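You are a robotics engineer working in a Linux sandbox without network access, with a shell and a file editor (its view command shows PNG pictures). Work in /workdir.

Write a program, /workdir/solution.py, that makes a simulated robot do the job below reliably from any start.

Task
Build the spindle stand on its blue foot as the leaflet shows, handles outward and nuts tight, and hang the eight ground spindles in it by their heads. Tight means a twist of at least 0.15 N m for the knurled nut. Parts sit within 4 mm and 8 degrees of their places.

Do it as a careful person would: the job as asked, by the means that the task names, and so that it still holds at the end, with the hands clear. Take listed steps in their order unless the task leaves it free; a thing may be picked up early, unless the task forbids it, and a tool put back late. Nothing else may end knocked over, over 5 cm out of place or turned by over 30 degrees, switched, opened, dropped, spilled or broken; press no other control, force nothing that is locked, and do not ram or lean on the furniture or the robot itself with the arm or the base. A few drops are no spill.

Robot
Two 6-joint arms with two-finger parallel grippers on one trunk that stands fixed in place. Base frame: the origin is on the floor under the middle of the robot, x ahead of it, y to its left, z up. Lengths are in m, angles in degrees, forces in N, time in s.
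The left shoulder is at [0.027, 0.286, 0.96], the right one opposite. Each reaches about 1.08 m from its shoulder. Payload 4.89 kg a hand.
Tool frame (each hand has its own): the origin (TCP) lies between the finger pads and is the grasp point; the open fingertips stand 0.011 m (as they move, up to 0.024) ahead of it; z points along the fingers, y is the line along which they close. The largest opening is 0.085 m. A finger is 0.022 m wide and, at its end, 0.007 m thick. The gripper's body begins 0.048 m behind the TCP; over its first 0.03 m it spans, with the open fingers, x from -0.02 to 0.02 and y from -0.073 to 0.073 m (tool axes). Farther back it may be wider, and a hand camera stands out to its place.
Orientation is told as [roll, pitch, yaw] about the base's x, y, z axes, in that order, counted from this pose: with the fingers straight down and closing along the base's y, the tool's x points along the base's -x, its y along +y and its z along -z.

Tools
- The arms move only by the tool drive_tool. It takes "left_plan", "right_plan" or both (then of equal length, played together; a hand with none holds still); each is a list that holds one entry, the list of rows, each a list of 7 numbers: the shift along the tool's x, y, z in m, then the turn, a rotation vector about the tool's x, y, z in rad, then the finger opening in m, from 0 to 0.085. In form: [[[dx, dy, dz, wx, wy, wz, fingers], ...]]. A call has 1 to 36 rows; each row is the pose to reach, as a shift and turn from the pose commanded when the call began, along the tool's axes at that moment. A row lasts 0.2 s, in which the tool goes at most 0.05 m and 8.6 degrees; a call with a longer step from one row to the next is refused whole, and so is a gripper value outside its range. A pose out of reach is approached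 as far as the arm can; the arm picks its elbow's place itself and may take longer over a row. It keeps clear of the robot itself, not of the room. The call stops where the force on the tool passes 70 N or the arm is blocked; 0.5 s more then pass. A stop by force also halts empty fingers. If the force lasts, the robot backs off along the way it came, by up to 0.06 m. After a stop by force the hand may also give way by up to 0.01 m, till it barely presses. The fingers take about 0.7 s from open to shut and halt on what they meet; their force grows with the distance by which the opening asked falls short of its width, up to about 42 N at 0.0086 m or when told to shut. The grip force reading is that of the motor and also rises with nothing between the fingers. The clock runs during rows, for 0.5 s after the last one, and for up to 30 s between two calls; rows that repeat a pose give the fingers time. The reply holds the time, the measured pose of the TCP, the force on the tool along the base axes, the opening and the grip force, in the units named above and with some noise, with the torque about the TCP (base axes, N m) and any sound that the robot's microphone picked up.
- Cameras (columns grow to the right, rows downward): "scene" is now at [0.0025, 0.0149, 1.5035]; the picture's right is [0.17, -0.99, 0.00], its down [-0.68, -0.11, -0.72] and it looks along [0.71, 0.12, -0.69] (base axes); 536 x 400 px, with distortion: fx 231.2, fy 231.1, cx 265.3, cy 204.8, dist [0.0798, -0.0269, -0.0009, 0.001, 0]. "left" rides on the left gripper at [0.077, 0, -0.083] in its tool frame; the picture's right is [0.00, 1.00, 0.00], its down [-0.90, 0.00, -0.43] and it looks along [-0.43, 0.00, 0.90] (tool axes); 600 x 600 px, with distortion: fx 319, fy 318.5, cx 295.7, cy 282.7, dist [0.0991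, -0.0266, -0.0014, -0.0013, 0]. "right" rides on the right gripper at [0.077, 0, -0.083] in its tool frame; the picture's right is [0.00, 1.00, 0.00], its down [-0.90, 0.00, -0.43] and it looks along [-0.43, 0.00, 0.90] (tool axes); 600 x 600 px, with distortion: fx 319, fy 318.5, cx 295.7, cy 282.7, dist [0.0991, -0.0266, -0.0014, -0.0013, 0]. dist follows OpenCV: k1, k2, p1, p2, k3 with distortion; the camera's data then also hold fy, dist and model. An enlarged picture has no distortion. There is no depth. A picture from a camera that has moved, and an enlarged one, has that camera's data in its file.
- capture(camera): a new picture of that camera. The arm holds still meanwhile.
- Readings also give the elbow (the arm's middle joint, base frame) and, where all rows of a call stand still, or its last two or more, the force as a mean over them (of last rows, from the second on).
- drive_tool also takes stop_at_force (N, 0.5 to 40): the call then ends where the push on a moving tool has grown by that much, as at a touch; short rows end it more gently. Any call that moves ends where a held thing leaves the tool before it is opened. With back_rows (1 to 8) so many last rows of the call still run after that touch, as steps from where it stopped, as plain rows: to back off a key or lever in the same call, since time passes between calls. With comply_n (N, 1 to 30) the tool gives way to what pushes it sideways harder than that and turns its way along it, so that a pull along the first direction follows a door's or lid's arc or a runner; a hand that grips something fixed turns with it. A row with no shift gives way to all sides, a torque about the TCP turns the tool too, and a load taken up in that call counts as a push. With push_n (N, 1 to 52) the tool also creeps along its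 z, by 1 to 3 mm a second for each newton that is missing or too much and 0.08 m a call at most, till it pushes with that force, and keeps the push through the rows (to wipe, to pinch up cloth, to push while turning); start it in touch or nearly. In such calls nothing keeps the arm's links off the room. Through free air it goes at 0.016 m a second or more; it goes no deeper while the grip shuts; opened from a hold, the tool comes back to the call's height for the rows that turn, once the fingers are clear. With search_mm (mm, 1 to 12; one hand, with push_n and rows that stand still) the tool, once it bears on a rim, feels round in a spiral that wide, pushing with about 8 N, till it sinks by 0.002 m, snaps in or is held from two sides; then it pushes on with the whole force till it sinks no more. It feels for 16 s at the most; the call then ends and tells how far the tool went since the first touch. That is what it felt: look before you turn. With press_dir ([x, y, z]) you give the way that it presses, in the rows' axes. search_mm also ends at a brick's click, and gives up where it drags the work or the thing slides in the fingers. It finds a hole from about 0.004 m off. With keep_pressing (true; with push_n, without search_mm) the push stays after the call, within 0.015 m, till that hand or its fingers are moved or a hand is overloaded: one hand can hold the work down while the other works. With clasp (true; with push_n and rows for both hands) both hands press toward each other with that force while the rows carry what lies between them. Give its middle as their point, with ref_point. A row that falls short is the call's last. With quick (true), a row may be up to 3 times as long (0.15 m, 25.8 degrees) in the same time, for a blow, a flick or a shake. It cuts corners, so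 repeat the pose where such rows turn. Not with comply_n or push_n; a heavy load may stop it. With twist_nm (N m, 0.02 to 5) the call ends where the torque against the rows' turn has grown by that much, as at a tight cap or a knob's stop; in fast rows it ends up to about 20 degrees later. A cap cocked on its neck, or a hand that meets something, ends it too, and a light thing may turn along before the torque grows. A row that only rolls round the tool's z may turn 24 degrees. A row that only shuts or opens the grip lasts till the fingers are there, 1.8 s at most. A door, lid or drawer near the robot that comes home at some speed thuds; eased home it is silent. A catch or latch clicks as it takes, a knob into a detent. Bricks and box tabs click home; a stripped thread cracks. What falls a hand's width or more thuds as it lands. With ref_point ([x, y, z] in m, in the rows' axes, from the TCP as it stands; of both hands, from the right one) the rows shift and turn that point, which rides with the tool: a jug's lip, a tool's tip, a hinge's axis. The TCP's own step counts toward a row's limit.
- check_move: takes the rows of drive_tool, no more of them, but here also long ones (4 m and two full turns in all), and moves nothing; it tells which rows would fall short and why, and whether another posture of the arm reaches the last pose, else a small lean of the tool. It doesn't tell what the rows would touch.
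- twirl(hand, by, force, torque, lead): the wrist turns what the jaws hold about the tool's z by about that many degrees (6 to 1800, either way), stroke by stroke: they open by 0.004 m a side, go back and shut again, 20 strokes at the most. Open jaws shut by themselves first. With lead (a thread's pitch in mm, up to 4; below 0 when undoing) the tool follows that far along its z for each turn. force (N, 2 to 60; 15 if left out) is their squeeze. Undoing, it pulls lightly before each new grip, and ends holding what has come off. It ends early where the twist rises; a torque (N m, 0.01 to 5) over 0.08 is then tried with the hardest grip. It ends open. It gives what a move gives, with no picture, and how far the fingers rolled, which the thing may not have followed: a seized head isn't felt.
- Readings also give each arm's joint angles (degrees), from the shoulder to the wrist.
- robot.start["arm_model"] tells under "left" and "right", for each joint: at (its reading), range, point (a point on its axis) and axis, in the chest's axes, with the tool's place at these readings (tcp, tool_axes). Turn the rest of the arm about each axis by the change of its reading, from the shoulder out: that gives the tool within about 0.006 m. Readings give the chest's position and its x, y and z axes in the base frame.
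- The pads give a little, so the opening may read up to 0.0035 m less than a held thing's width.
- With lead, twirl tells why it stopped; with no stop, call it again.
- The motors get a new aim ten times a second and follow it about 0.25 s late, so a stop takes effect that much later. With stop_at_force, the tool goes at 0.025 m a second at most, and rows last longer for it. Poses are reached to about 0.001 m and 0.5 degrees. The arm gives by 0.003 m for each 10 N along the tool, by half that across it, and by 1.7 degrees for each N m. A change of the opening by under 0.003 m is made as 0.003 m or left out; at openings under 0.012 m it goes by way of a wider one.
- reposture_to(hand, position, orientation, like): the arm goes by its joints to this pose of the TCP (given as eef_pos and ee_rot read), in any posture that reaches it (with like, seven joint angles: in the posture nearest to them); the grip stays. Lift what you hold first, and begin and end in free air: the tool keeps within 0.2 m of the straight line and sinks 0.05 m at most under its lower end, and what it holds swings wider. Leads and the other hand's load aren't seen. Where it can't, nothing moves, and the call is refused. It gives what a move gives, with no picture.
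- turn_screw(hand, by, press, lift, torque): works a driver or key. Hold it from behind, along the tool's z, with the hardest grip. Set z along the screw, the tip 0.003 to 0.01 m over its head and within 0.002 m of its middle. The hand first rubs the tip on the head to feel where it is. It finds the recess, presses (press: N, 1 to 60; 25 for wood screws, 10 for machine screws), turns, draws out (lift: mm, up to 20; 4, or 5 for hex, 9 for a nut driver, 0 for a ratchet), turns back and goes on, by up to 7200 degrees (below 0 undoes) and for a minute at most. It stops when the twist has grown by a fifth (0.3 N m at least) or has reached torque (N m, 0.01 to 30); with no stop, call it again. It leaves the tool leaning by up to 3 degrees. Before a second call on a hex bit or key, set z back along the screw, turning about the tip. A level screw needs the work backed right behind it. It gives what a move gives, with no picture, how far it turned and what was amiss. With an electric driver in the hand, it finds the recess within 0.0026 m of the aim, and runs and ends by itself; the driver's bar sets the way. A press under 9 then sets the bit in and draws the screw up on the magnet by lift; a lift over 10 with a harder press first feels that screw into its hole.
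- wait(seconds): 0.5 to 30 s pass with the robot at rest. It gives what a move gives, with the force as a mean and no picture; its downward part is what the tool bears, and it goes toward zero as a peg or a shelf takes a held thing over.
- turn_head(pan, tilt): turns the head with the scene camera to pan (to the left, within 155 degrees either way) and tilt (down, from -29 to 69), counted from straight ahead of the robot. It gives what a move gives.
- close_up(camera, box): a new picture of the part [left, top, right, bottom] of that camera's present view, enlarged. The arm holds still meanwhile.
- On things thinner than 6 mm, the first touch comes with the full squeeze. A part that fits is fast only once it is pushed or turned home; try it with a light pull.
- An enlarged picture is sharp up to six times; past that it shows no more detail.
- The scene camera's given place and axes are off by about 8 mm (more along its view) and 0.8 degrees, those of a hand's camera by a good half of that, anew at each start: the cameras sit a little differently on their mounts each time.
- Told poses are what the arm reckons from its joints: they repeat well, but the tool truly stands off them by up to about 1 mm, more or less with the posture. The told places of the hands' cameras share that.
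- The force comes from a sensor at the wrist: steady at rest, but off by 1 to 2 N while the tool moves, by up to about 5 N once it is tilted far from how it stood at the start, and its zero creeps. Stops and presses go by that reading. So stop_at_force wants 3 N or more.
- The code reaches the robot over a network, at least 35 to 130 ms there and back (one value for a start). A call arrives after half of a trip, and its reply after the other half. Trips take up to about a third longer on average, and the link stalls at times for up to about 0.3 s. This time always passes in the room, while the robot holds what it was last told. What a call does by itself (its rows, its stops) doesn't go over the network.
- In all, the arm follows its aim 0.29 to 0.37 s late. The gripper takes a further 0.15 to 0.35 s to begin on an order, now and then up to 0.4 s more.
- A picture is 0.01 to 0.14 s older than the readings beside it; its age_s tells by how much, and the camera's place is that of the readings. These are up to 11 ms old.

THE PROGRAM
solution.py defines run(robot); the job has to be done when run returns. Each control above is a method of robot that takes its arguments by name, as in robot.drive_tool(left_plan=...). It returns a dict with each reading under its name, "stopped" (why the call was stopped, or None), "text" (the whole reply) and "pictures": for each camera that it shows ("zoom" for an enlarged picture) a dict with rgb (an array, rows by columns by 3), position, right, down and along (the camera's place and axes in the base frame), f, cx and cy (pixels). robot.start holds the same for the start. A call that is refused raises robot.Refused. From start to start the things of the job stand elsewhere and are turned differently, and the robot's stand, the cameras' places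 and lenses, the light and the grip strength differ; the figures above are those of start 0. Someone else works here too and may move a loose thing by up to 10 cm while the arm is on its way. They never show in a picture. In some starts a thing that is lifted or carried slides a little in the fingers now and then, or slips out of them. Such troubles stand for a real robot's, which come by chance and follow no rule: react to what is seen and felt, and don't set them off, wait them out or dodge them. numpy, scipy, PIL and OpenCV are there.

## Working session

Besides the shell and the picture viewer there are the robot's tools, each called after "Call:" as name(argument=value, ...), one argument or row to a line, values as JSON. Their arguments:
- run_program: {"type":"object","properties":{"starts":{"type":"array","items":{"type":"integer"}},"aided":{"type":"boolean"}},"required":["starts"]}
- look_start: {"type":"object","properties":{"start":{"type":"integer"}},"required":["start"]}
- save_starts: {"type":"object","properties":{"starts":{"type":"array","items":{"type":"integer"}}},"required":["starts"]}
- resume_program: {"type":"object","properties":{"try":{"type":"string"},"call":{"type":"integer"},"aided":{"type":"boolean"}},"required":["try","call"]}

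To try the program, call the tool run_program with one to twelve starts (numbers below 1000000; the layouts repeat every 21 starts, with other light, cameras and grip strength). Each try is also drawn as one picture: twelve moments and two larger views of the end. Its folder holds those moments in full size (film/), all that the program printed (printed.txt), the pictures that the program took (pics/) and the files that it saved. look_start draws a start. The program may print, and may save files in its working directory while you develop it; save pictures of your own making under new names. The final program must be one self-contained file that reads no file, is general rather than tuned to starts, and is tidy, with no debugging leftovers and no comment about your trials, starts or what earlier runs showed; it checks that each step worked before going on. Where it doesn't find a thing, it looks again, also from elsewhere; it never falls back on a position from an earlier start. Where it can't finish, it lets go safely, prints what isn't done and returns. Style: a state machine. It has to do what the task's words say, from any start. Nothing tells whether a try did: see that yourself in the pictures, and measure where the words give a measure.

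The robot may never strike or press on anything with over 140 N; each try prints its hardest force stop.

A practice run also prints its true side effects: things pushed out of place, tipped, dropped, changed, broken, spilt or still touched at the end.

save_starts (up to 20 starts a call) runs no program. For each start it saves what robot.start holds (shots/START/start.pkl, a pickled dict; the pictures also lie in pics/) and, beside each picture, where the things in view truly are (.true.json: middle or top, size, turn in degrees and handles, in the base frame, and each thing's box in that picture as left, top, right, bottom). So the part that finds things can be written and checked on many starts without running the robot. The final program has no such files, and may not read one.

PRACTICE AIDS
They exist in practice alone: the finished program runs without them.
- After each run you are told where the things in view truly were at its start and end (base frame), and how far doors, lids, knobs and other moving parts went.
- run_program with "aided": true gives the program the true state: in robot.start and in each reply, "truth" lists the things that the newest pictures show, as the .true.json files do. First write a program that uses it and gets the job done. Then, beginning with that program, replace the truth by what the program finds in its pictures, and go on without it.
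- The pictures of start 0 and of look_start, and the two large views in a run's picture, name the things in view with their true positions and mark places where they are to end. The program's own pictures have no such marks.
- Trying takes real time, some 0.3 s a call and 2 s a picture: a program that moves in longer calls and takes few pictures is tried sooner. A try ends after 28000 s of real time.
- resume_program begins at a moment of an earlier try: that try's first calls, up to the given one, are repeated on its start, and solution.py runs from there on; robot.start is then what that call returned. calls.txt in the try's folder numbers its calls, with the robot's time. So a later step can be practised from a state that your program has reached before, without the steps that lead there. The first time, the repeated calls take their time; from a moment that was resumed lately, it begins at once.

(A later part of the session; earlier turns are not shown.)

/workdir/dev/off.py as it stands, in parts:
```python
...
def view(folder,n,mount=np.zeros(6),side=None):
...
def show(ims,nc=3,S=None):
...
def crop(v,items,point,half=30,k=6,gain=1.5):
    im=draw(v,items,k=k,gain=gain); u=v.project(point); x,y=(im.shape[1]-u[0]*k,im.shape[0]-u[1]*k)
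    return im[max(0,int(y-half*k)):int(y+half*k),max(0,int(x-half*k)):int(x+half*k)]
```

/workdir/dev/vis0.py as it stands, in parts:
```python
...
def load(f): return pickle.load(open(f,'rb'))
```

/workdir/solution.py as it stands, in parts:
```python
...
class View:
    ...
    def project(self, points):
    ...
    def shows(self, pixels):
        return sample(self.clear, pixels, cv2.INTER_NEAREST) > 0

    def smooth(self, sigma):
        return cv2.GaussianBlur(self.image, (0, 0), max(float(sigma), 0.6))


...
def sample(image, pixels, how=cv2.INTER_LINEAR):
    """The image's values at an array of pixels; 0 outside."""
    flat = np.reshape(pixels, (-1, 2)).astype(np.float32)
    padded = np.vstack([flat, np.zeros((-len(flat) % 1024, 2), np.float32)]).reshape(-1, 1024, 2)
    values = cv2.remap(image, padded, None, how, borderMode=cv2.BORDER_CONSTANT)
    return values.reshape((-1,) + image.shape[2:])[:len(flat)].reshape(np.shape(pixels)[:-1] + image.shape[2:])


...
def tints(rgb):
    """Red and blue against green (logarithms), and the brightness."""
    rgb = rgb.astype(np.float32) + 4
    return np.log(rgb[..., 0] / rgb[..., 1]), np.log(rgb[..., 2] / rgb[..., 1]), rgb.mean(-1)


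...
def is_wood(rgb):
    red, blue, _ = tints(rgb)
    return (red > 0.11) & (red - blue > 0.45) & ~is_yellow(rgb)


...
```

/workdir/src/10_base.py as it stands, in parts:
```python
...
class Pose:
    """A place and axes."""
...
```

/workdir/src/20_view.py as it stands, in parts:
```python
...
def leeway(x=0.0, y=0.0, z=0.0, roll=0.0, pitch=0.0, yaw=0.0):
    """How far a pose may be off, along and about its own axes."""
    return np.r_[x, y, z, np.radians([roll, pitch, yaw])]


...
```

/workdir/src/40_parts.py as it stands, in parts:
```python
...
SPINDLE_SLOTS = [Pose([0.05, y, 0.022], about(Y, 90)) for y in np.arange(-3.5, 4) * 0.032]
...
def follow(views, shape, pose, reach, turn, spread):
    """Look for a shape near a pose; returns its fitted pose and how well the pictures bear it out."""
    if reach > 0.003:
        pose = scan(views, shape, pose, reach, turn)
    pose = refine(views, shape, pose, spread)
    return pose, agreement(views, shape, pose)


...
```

Call:
resume_program(
  try="015_start1",
  call=373,
  aided=true,
)

```text
start 1: the program crashed; ended at 1752 s after 221 calls; force stops 0; side effects: none; picture: runs/018_start1/film.png
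truly, at the start (base frame, m): stand foot middle [0.782, 0.113, 0.757], turned 154.0 degrees; hole plate middle [0.846, 0.438, 0.775], turned -86.0 degrees; lifting handle middle [0.637, 0.563, 0.754], turned -140.0 degrees; lifting handle middle [0.714, 0.402, 0.754], turned -82.0 degrees; stand leg middle [0.715, -0.09, 0.83], turned -90.0 degrees; stand leg middle [0.715, -0.15, 0.83], turned -90.0 degrees; stand leg middle [0.715, -0.21, 0.83], turned -90.0 degrees; stand leg middle [0.715, -0.27, 0.83], turned -90.0 degrees; ground spindle middle [0.835, -0.068, 0.772], turned -90.0 degrees; ground spindle middle [0.835, -0.1, 0.772], turned -90.0 degrees; ground spindle middle [0.835, -0.132, 0.772], turned -90.0 degrees; ground spindle middle [0.835, -0.164, 0.772], turned -90.0 degrees; ground spindle middle [0.835, -0.196, 0.772], turned -90.0 degrees; ground spindle middle [0.835, -0.228, 0.772], turned -90.0 degrees; ground spindle middle [0.835, -0.26, 0.772], turned -90.0 degrees; ground spindle middle [0.835, -0.292, 0.772], turned -90.0 degrees
truly, at the end (base frame, m): stand foot middle [0.699, 0.126, 0.757], turned 90.0 degrees; hole plate middle [0.699, 0.127, 0.877], turned -90.0 degrees; lifting handle middle [0.7, 0.237, 0.884], turned 90.0 degrees; lifting handle middle [0.699, 0.016, 0.884], turned -90.0 degrees; stand leg middle [0.749, 0.031, 0.824], turned -92.0 degrees; stand leg middle [0.65, 0.221, 0.824], turned -91.0 degrees; stand leg middle [0.649, 0.031, 0.824], turned -92.0 degrees; ground spindle middle [0.722, 0.18, 0.836], turned -3.0 degrees; ground spindle middle [0.722, 0.144, 0.836], turned -6.0 degrees; ground spindle middle [0.721, 0.108, 0.836], turned -4.0 degrees; ground spindle middle [0.677, 0.18, 0.836], turned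 -4.0 degrees; ground spindle middle [0.721, 0.072, 0.836], turned -4.0 degrees; ground spindle middle [0.677, 0.145, 0.836], turned -5.0 degrees; ground spindle middle [0.677, 0.108, 0.836], turned -3.0 degrees; ground spindle middle [0.836, -0.289, 0.772], turned -90.0 degrees; knurled nut middle [0.75, 0.221, 0.897], turned -165.0 degrees
25
#513 both [ 2.7 -0.3  1.8] [-3.2  2.1  0.2]
#517 stand by plate [-0.3653 -0.2144  0.    ] 0.03 0.7857
#518 spindle in hand [ 0.0215 -0.1429  3.6658] 1.0 tip [ -0.4567  -0.3816 143.6647] [ -0.6696  -1.1204 143.6628] 1.0
#523 down False [-0.4646 -0.1237 -8.8196] [ 0.9 -1.  -0.1]
#524 hung [  -0.5678   -0.071  -113.4202] [0.9 0.3 4.6]
#527 spindle seated [-0.3866 -0.082  -1.0181] 0.975
#530 rack by block [-0.1366  0.3652  0.    ] 0.0149 0.6667
#530 spindles [0.13 0.09 0.13 0.09 0.2  0.63 0.57 0.56]
#532 spindle close [-0.1487 -0.3622  0.    ] 0.8148
#539 offered [-0.337  -2.0125 -0.1355] 0.95
#542 both [ 2.2 -0.7  2.2] [-3.3  1.8  0.4]
#546 stand by plate [ 0.1074 -0.0754  0.    ] 0.0615 0.5357
#547 spindle in hand [-0.9898 -0.0699  3.2923] 1.0 tip [ -0.9718   0.6629 143.2903] [ -0.9349  -1.0519 143.2993] 1.0
#552 down False [-0.3483  0.337  -8.9503] [ 1.  -1.  -0.1]
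#553 hung [   0.0042    1.0882 -113.4522] [ 3.6 -0.9  2.2]
#556 spindle seated [-0.8792  0.5943 -0.9212] 0.95
#559 rack by block [0.1843 0.2023 0.    ] 0.0395 0.625
#559 spindles [0.07 0.13 0.07 0.11 0.13 0.11 0.61 0.56]
#561 spindle close [-0.1192 -0.232   0.    ] 0.7593
#569 offered [-0.742  -1.9948  0.2486] 0.975
#573 both [ 2.4 -0.1  1.8] [-3.1  1.8  0.5]
#577 stand by plate [-0.0944 -0.0428  0.    ] 0.0292 0.5417
#578 spindle in hand [ 0.2272 -0.3912  3.9595] 0.975 tip [  0.6623  -0.1454 143.9586] [  0.0575  -0.4925 143.9611] 1.0
#583 down False [-0.0025 -0.3418 -8.9132] [ 1.  -1.   0.1]
#584 hung [   0.1975    0.3582 -113.2132] [0.8 0.  0.6]
#587 spindle seated [-0.3904  0.0565 -0.7978] 0.925
#590 rack by block [-0.0555  0.39    0.    ] 0.07 0.6458
#590 spindles [0.11 0.09 0.07 0.13 0.11 0.11 0.11 0.54]
#592 rack by block [1.0695 0.862  0.    ] -0.0331 0.5938
#592 spindles [0.19 0.07 0.09 0.15 0.06 0.09 0.15 0.13]
#594 rack by block [ 0.5321 -1.9442  0.    ] 0.0138 0.6979
#594 spindles [0.09 0.07 0.09 0.06 0.06 0.19 0.15 0.5 ]
Traceback (most recent call last):
  File "solution.py", line 2072, in run
    s=find_spindle(b); held=fetch_spindle(b,s); held=pass_spindle(b,held); hang_spindle(b,held,h); b.spindles_in.append(h)
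  File "solution.py", line 1876, in find_spindle
    raise Setback("no spindle was found in the rack")
<run_path>.Setback: no spindle was found in the rack
```

```bash
cd /workdir && cat runs/018_start1/printed.txt | head -48; cat > dev/t.py <<'EOF'
exec(open('/workdir/dev/off.py').read())
n,d,arms=pickle.load(open(f'/workdir/runs/015_start1/state_nuts.pkl','rb')); M=arms[0][0]; MR=arms[1][0]
f='018_start1'; ims=[]
rack=Pose([0.7159,-0.1809,0.7484],d['rack'][2])
for k in (376,559,590,592,594):
    v=view(f,k,MR)
    r,share=follow([v],block_shape,rack,0.012,2,leeway(0.002,0.002,yaw=1))
    ims.append(crop(v,[(block_shape,r),(spindle_shape,r@SPINDLE_SLOTS[0])],r([0.1,-0.04,0.02]),110,3,1.3))
show(ims,3,660)
EOF
python3 dev/t.py
```

```text
#376 rack by block [-1.2114  1.8429  0.    ] 0.0479 0.6562
#376 spindles [0.74 0.89 0.74 0.7  0.67 0.63 0.61 0.54]
#378 spindle close [-0.052  -0.2937  0.    ] 0.7778
#385 offered [-0.4725 -2.0732 -0.0401] 0.925
#388 both [ 2.  -0.1  2. ] [-3.3  1.7  0. ]
#392 stand by plate [-0.8417 -0.1815  0.    ] -0.1347 0.8833
#393 spindle in hand [ 0.9323 -0.6042  3.6581] 1.0 tip [  0.6271   0.1227 143.6559] [ -0.0918  -1.2107 143.6612] 1.0
#395 down False [ 0.2565 -0.196  -9.2166] [ 0.6 -0.8 -0.6]
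#396 hung [   0.0565   -0.196  -113.5166] [ 1.  -0.4  1.3]
#399 spindle seated [-0.0483  0.2314 -0.9341] 0.925
#402 rack by block [0.0697 0.2945 0.    ] 0.0106 0.6354
#402 spindles [0.24 0.76 0.76 0.7  0.67 0.65 0.67 0.56]
#404 spindle close [ 1.1119 -0.5029  0.    ] 0.7222
#415 offered [-0.5354 -0.9277 -1.0037] 0.95
#418 both [ 2.  -0.1  1.9] [-3.   2.2 -0.2]
#422 stand by plate [0.2946 0.3232 0.    ] -0.0362 0.8611
#423 spindle in hand [-0.2488 -0.1044  4.4585] 0.975 tip [ -0.2499   0.8748 144.455 ] [ -0.6786  -0.6755 144.4659] 1.0
#428 down False [-0.475   0.3349 -9.0194] [ 1.1 -0.6 -0.1]
#429 hung [   0.4771    0.3319 -113.5193] [ 0.3 -0.4  3. ]
#432 spindle seated [ 0.4606 -0.1408 -1.1842] 0.95
#435 rack by block [0.2928 0.7629 0.    ] 0.1215 0.6667
#435 spindles [0.13 0.15 0.7  0.67 0.65 0.61 0.61 0.57]
#437 spindle close [-0.178  -0.4112  0.    ] 0.7037
#447 offered [-0.5735 -2.0049 -0.143 ] 0.95
#450 both [2.6 0.4 1.7] [-3.6  1.7  0.2]
#454 stand by plate [ 0.1509 -0.0443  0.    ] -0.0455 0.8646
#455 spindle in hand [-0.3156  0.0936  3.7353] 0.975 tip [ -0.4243   0.5815 143.7344] [ -0.9032  -0.7389 143.7386] 1.0
#458 down False [ 0.1631 -0.3343 -8.5933] [ 1.1 -0.4 -0.4]
#459 hung [   0.1631   -0.1343 -113.5933] [ 1.2 -0.7  3. ]
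#462 spindle seated [-0.3595  0.0277 -0.9404] 0.975
#465 rack by block [0.0632 0.1198 0.    ] 0.0018 0.6458
#465 spindles [0.15 0.11 0.22 0.59 0.7  0.65 0.57 0.5 ]
#467 spindle close [ 0.8276 -0.1223  0.    ] 0.7963
#478 offered [-0.4137 -2.1433 -0.7181] 0.95
#481 both [ 2.7 -0.2  1.8] [-3.4  1.8  0. ]
#485 stand by plate [-0.0145  0.0306  0.    ] -0.0415 0.881
#486 spindle in hand [-0.0087 -0.0055  4.4432] 0.95 tip [ -0.1366   0.2386 144.4429] [ -0.3527  -0.9828 144.4449] 1.0
#491 down False [ 0.0066 -0.2853 -9.4977] [ 0.6 -0.6 -0.4]
#492 hung [   0.0066    0.3147 -113.5977] [ 0.4 -0.4  3.4]
#495 spindle seated [-0.4996  0.296  -1.3141] 0.975
#498 rack by block [-0.0325  0.1974  0.    ] 0.02 0.6458
#498 spindles [0.17 0.13 0.19 0.61 0.2  0.65 0.69 0.52]
#500 spindle close [ 1.1658 -0.3247  0.    ] 0.5926
#508 offered [-0.5312 -1.9972 -0.883 ] 0.925
#513 both [ 2.7 -0.3  1.8] [-3.2  2.1  0.2]
#517 stand by plate [-0.3653 -0.2144  0.    ] 0.03 0.7857
#518 spindle in hand [ 0.0215 -0.1429  3.6658] 1.0 tip [ -0.4567  -0.3816 143.6647] [ -0.6696  -1.1204 143.6628] 1.0
#523 down False [-0.4646 -0.1237 -8.8196] [ 0.9 -1.  -0.1]
```

View /workdir/pics/m.png

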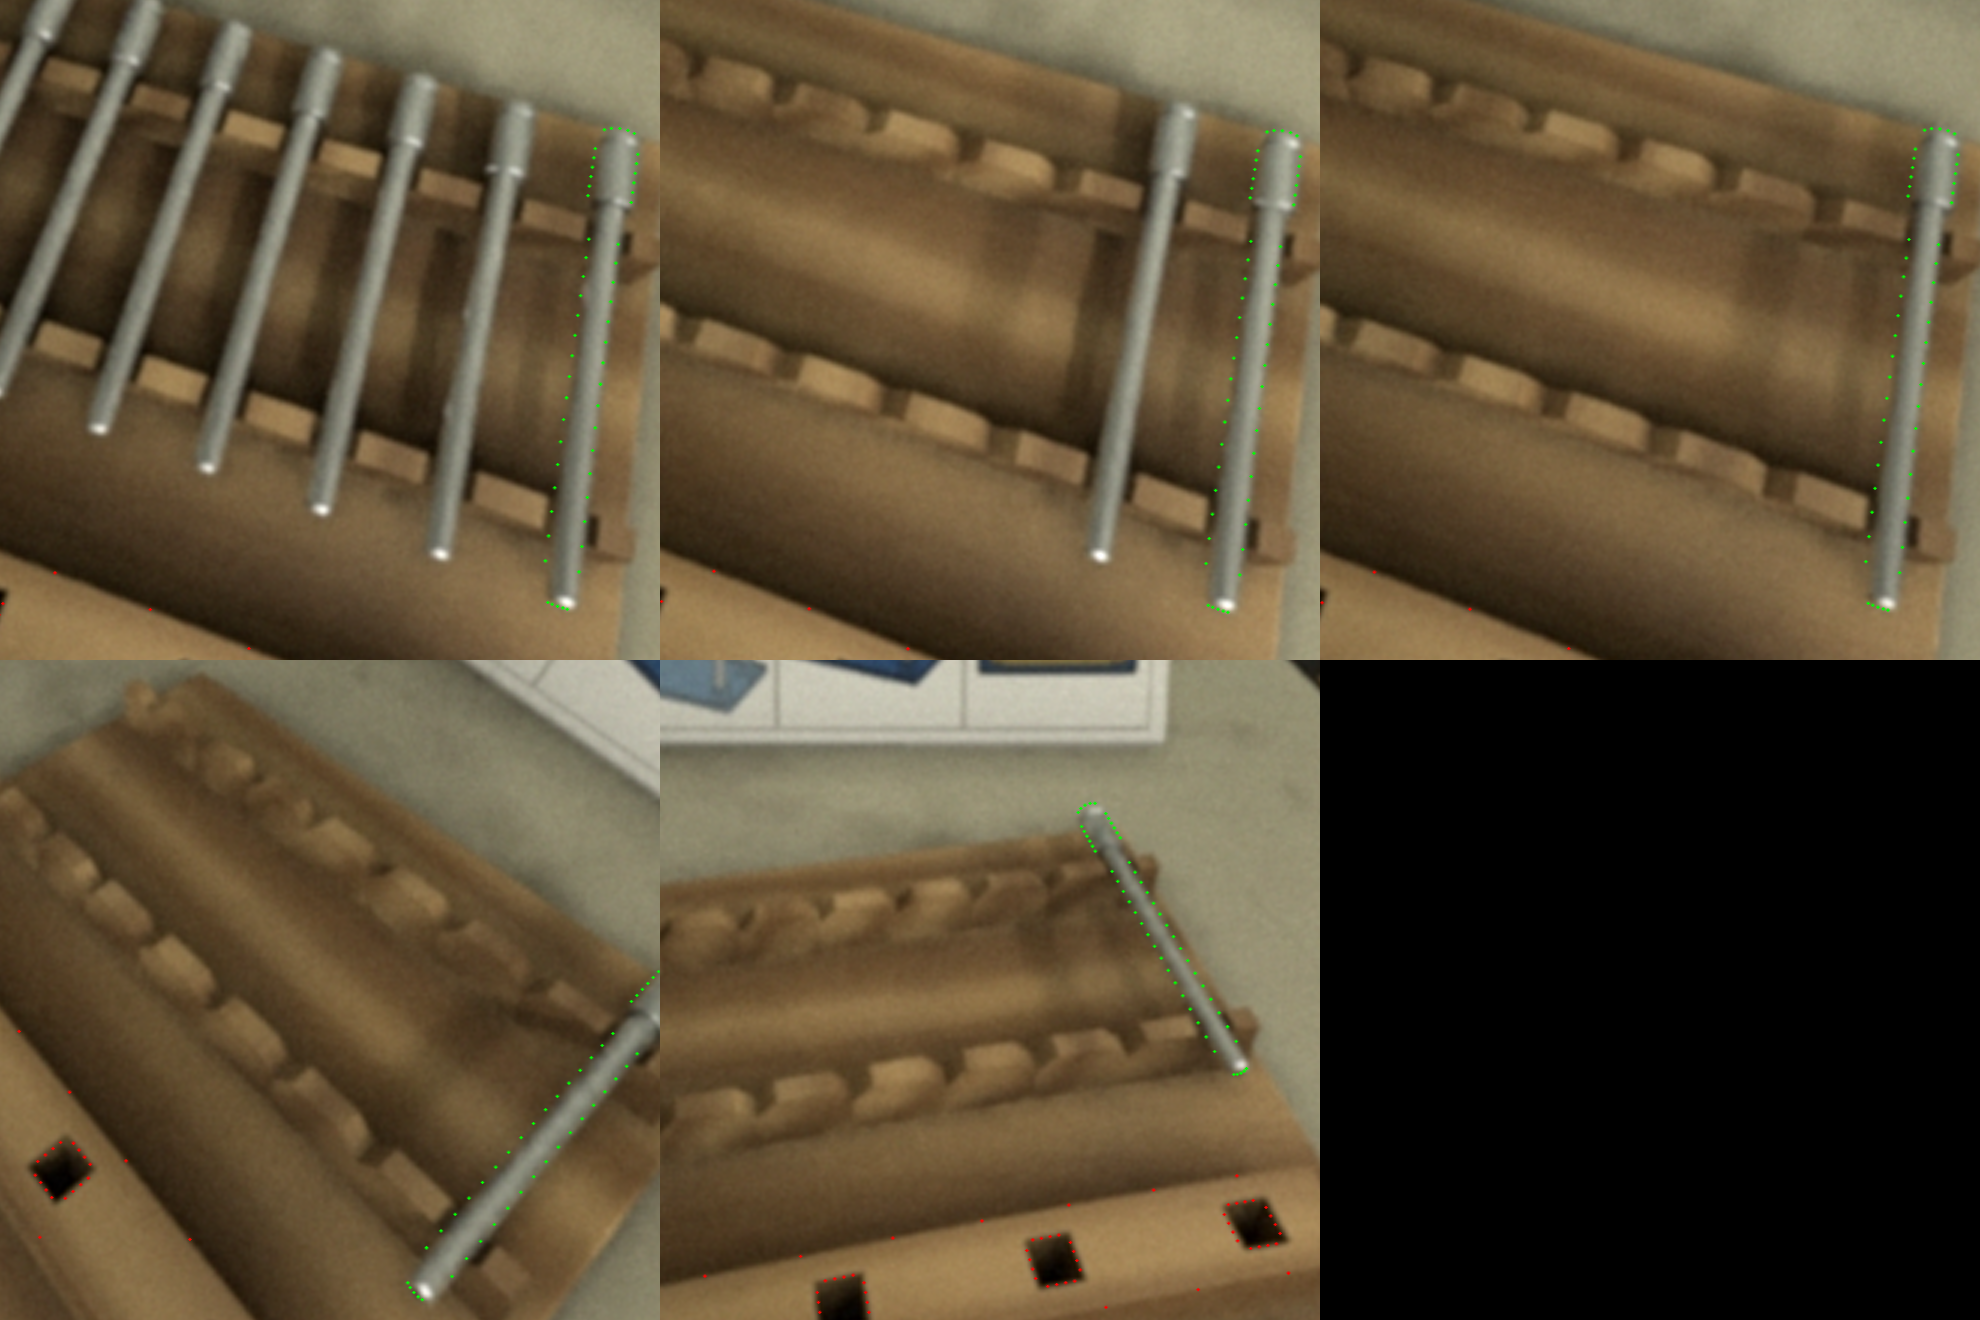

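View /workdir/runs/018_start1/film.png

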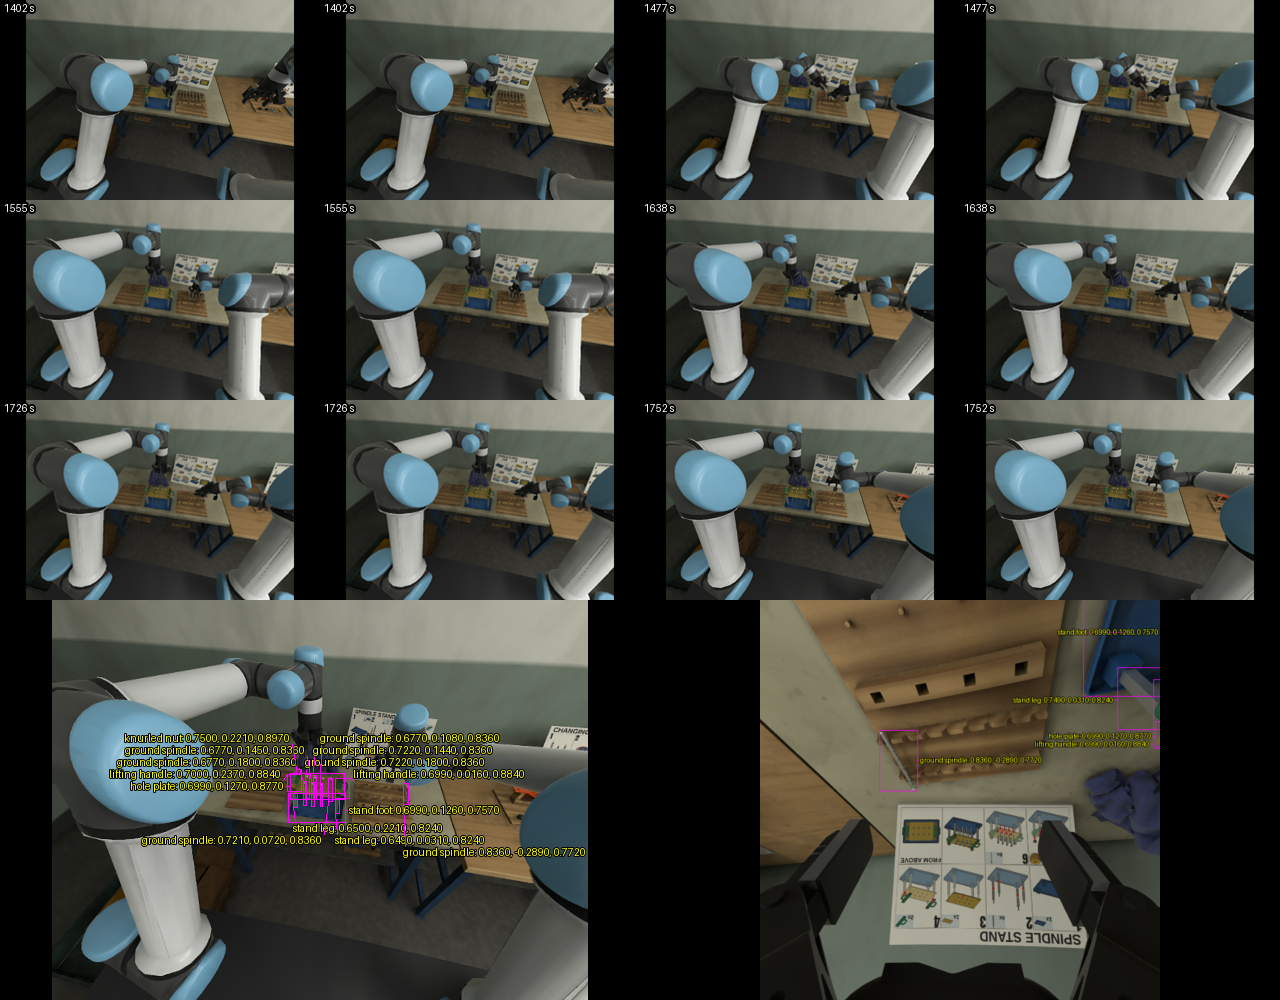

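```bash
cd /workdir && cat > dev/t.py <<'EOF'
exec(open('/workdir/dev/off.py').read())
n,d,arms=pickle.load(open(f'/workdir/runs/015_start1/state_nuts.pkl','rb')); M=arms[0][0]; MR=arms[1][0]; print(arms)
f='018_start1'; ims=[]
rack=Pose([0.7159,-0.1809,0.7484],d['rack'][2])
for k in (376,465,559,590,592,594):
    v=view(f,k,MR)
    r,share=follow([v],block_shape,rack,0.012,2,leeway(0.002,0.002,yaw=1))
    out=[]
    for slot in SPINDLE_SLOTS[::-1]:
        px=v.project((r@slot)(np.linspace(0.01,0.13,25)[:,None]*Z)); c=sample(v.smooth(0.7),px); red,blue,br=tints(c)
        s,sh=follow([v],spindle_shape,r@slot,0,0,leeway(0.0003,0.001,0.002))
        out.append((round(float((~is_wood(c))[v.shows(px)].mean()),2),round(float(np.median(red-blue)),2),round(float(sh),2)))
    print(k,out)
EOF
python3 dev/t.py; cat runs/015_start1/printed.txt | cut -c1-220 | head -70; grep -n "def run" -A25 runs/015_start1/solution.py | tail -30
```

```text
[(array([-0.0002,  0.0002,  0.0011,  0.007 ,  0.0021,  0.0006]), array([1.0245, 1.    , 0.9982]), 0.0328, 0.7395), (array([ 0.0009,  0.0044,  0.0091, -0.0104, -0.0007, -0.0071]), array([0.988 , 1.    , 1.0162]), 0.085, 0.7384)]
376 [(1.0, 0.11, 0.52), (1.0, 0.11, 0.69), (1.0, 0.11, 0.7), (1.0, 0.11, 0.59), (1.0, 0.11, 0.57), (1.0, 0.12, 0.54), (1.0, 0.12, 0.54), (1.0, 0.12, 0.54)]
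465 [(0.0, 0.66, 0.11), (0.0, 0.67, 0.09), (0.0, 0.7, 0.22), (1.0, 0.11, 0.5), (1.0, 0.11, 0.63), (1.0, 0.12, 0.59), (1.0, 0.12, 0.46), (1.0, 0.12, 0.46)]
559 [(0.0, 0.64, 0.11), (0.0, 0.67, 0.11), (0.0, 0.68, 0.09), (0.0, 0.68, 0.09), (0.0, 0.68, 0.17), (0.0, 0.65, 0.09), (1.0, 0.12, 0.52), (1.0, 0.12, 0.48)]
590 [(0.0, 0.65, 0.09), (0.0, 0.67, 0.02), (0.0, 0.69, 0.07), (0.0, 0.68, 0.09), (0.0, 0.68, 0.15), (0.0, 0.67, 0.13), (0.0, 0.65, 0.07), (1.0, 0.13, 0.5)]
592 [(0.0, 0.51, 0.2), (0.0, 0.68, 0.09), (0.0, 0.69, 0.04), (0.0, 0.7, 0.11), (0.0, 0.71, 0.02), (0.0, 0.69, 0.11), (0.0, 0.69, 0.07), (1.0, 0.11, 0.52)]
594 [(0.04, 0.67, 0.09), (0.04, 0.69, 0.09), (0.04, 0.7, 0.11), (0.04, 0.7, 0.06), (0.04, 0.7, 0.07), (0.04, 0.69, 0.15), (0.04, 0.67, 0.11), (1.0, 0.13, 0.44)]
#200 rack by block [0.7309 1.4317 0.    ] 0.1259 0.6458
#200 nuts [array([ 0.6839, -0.2547,  0.7575]), array([ 0.6639, -0.1547,  0.7575]), array([ 0.6459, -0.2087,  0.7575]), array([ 0.5759, -0.1127,  0.7575])]
#206     nut guess [ 0.027   0.0477 -0.9985] 0.14 -> [ 0.0599  0.0482 -0.997 ] 0.0 0.81
#206     nut guess [ 0.0062 -0.0704  0.9975] 0.2 -> [-0.0791 -0.0831  0.9934] 0.78 0.44
#206     nut guess [-0.6938 -0.4583  0.5555] 0.35 -> [-0.6925 -0.4562  0.5588] 0.72 0.17
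#206     nut guess [-0.2042 -0.8506  0.4845] 0.37 -> [-0.1924 -0.857   0.4781] 0.61 0.18
#206     nut guess [-0.8663  0.1293  0.4825] 0.38 -> [-0.8662  0.1526  0.4758] 0.68 0.15
#206     nut guess [ 0.6289  0.3042 -0.7155] 0.38 -> [ 0.6472  0.301  -0.7004] 0.46 0.12
#206 nut [ 0.5747 -0.1091  0.7443] [ 0.0599  0.0482 -0.997 ] 175.5906 0.8101
#206 plan 4.31 pick [-0.1173 -0.1283 -0.9848] 0.022 [ 0.   -0.   22.51] place lean 70 [ 0.4688 -0.8144 -0.342 ] [-0.078   0.06    0.0124] 95.6154 2
#208 nut close [ 0.311  -0.1983 -0.062 ] 0.9231
#215 set down [0.344  0.2352 1.7744] [ 2.3 -2.1 -1.5]
#223     nut guess [ 0.5431 -0.8394 -0.0185] 0.12 -> [ 0.544  -0.8391  0.0027] 0.0 0.86
#223     nut guess [ 0.7092 -0.3292 -0.6235] 0.37 -> [ 0.7074 -0.3413 -0.619 ] 0.29 0.34
#223     nut guess [-0.0927 -0.6532  0.7515] 0.37 -> [-0.0546 -0.6566  0.7523] 0.85 0.15
#223     nut guess [ 0.2702 -0.8756  0.4005] 0.39 -> [ 0.2789 -0.8695  0.4077] 0.43 0.27
#223     nut guess [ 0.6344  0.5679 -0.5245] 0.41 -> [ 0.6279  0.5933 -0.5038] 0.67 0.14
#223     nut guess [-0.5091 -0.3452  0.7885] 0.41 -> [-0.4953 -0.3343  0.8018] 0.99 0.1
#223 nut [ 0.6395 -0.114   0.7596] [ 0.544  -0.8391  0.0027] 89.8453 0.8586
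#223 plan 1.12 pick [-0.3497  0.5394 -0.766 ] 0.022 [-4.    0.   20.01] place lean -35 [ 0.2861 -0.4971 -0.8192] [-0.078  0.06   0.013] 14.8453 6
#225 nut close [ 0.1144  0.0555 -0.0027] 0.8723
#231 set down [-0.5482  0.5806 -0.0168] [ 0.3 -1.2 -0.2]
#239     nut guess [-0.0404  0.037   0.9985] 0.14 -> [-0.049  -0.0106  0.9987] 0.04 0.81
#239     nut guess [ 0.027   0.0477 -0.9985] 0.22 -> [ 0.014   0.038  -0.9992] 0.17 0.45
#239     nut guess [-0.6244 -0.4414  0.6445] 0.26 -> [-0.6381 -0.4825  0.6   ] 0.68 0.24
#239     nut guess [ 0.5444  0.5067 -0.6685] 0.26 -> [ 0.5638  0.4947 -0.6614] 0.33 0.26
#239     nut guess [ 0.837   0.1381 -0.5295] 0.29 -> [ 0.8333  0.1375 -0.5354] 0.17 0.29
#239     nut guess [-0.1802 -0.4801 -0.8585] 0.34 -> [-0.1464 -0.4686 -0.8712] 0.1 0.19
#239 nut [ 0.6364 -0.1136  0.7595] [-0.049  -0.0106  0.9987] 2.8734 0.806
#243 nut close [ 1.7973 -1.4508  0.    ] 0.9868
#251 stand by plate [-0.0506  0.8134  0.    ] -0.0793 0.9773
#252 nut in hand [0.2872 0.2574 0.0004] 0.8793
#257 on stud [-0.1061 -0.0568  5.049 ] [ 0.9 -0.6  0.4]
#260 twirled 2213.0 the twist at the wrist rose to the torque asked for [-0.7831 -0.7162 -0.2523]
#261 nut seated [-0.0807 -0.069   0.4656] 1.0
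#265 rack by block [-0.3037  0.0266  0.    ] -0.0085 0.6667
#265 nuts [array([ 0.6846, -0.2554,  0.7575]), array([ 0.6626, -0.1534,  0.7575]), array([ 0.6466, -0.2094,  0.7575])]
#271     nut guess [0.0316 0.     0.9995] 0.15 -> [-0.0467 -0.0375  0.9982] 0.06 0.81
#271     nut guess [-0.0301 -0.0098 -0.9995] 0.21 -> [ 0.0326  0.0377 -0.9988] 0.07 0.49
#271     nut guess [-0.7145 -0.3012  0.6315] 0.26 -> [-0.7407 -0.3201  0.5908] 0.67 0.18
#271     nut guess [ 0.4643  0.0173 -0.8855] 0.32 -> [ 0.4622  0.0201 -0.8866] 0.17 0.26
#271     nut guess [ 0.6805  0.4312 -0.5925] 0.34 -> [ 0.6746  0.4216 -0.6059] 0.26 0.19
#271     nut guess [ 0.8389 -0.0444 -0.5425] 0.35 -> [ 0.8291 -0.0335 -0.5581] 0.18 0.19
#271 nut [ 0.662  -0.1554  0.759 ] [-0.0467 -0.0375  0.9982] 3.4324 0.8051
#275 nut close [ 1.8799 -1.2363  0.    ] 0.9342
#282 stand by plate [ 1.1242 -0.6412  0.    ] 0.0189 0.9351
#283 nut in hand [0.2827 0.3443 0.0042] 0.85
#288 on stud [ 0.29   -0.0728  5.0502] [ 1.  -0.5  0.4]
#292 twirled 2962.0 the twist at the wrist rose to the torque asked for [-1.2201  0.7831  1.548 ]
#293 nut seated [0.0868 0.0806 0.0341] 0.9737
#297 rack by block [ 0.1441 -0.2681  0.    ] -0.0399 0.6354
#297 nuts [array([ 0.6843, -0.2554,  0.7575]), array([ 0.6463, -0.2094,  0.7575])]
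#303     nut guess [-0.0404  0.037   0.9985] 0.14 -> [-0.0419 -0.0315  0.9986] 0.03 0.82
#303     nut guess [ 0.0938  0.0132 -0.9955] 0.21 -> [ 0.0683  0.0333 -0.9971] 0.08 0.48
#303     nut guess [-0.784  -0.3017  0.5425] 0.27 -> [-0.8161 -0.2955  0.4967] 0.56 0.24
#303     nut guess [ 0.6906  0.3614 -0.6265] 0.33 -> [ 0.699   0.3322 -0.6333] 0.26 0.17
#303     nut guess [-0.4099 -0.7448  0.5265] 0.36 -> [-0.4157 -0.7606  0.4986] 0.49 0.17
#303     nut guess [ 0.8016 -0.2212 -0.5555] 0.37 -> [ 0.7857 -0.2173 -0.5792] 0.14 0.19
#303 nut [ 0.6449 -0.2094  0.7591] [-0.0419 -0.0315  0.9986] 3.0052 0.8211
#307 nut close [ 1.894  -1.1218  0.    ] 0.9474
#313 stand by plate [-0.4704 -1.0202  0.    ] -0.042 0.8182
#314 nut in hand [0.1304 0.0698 0.0003] 0.9153
#319 on stud [-0.065   0.4324  4.9505] [ 1.1 -0.8  0.2]
#322 twirled 2201.0 the twist at the wrist rose to the torque asked for [-0.9787 -0.287  -0.9549]
#323 nut seated [-0.1638 -0.0658 -0.4608] 0.9737
#327 rack by block [-0.0751  0.0361  0.    ] 0.0104 0.6458
#327 nuts [array([ 0.6845, -0.2556,  0.7575])]
#333     nut guess [ 0.0062 -0.0704  0.9975] 0.18 -> [-0.0531 -0.0308  0.9981] 0.04 0.81
#333     nut guess [ 0.1046  0.0892 -0.9905] 0.24 -> [ 0.0532  0.0576 -0.9969] 0.1 0.44
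#333     nut guess [-0.8037 -0.1912  0.5635] 0.29 -> [-0.8135 -0.2138  0.5408] 0.57 0.19
1914:def run(robot):
1915-    b=restore(robot,'013_start1','handles'); L,R=b.left,b.right
1916-    L.top=0.7395; R.top=0.7724-FOOT_HEIGHT; b.rack=Pose([0.7159,-0.1809,0.7495],about(Z,-0.2)); b.handles_on=[1,-1]
1917-    for c in range(4):
1918-        survey_nuts(b)
1919-        b.loose_nuts.sort(key=lambda n:-n.p[1]); near=b.loose_nuts.pop(0).p
1920-        for k in range(4):
1921-            nut=measure_nut(b,R,near); flat=standing_flat(b,R,nut)
1922-            if flat and screwing_grasp(b,flat): break
1923-            near=turn_nut(b,R,nut)
1924-        b.call_up(L)
1925-        held=fetch_nut(b,flat); screw_nut(b,held,c); b.nuts_on.append(c)
1926-    save(b,'nuts')
```

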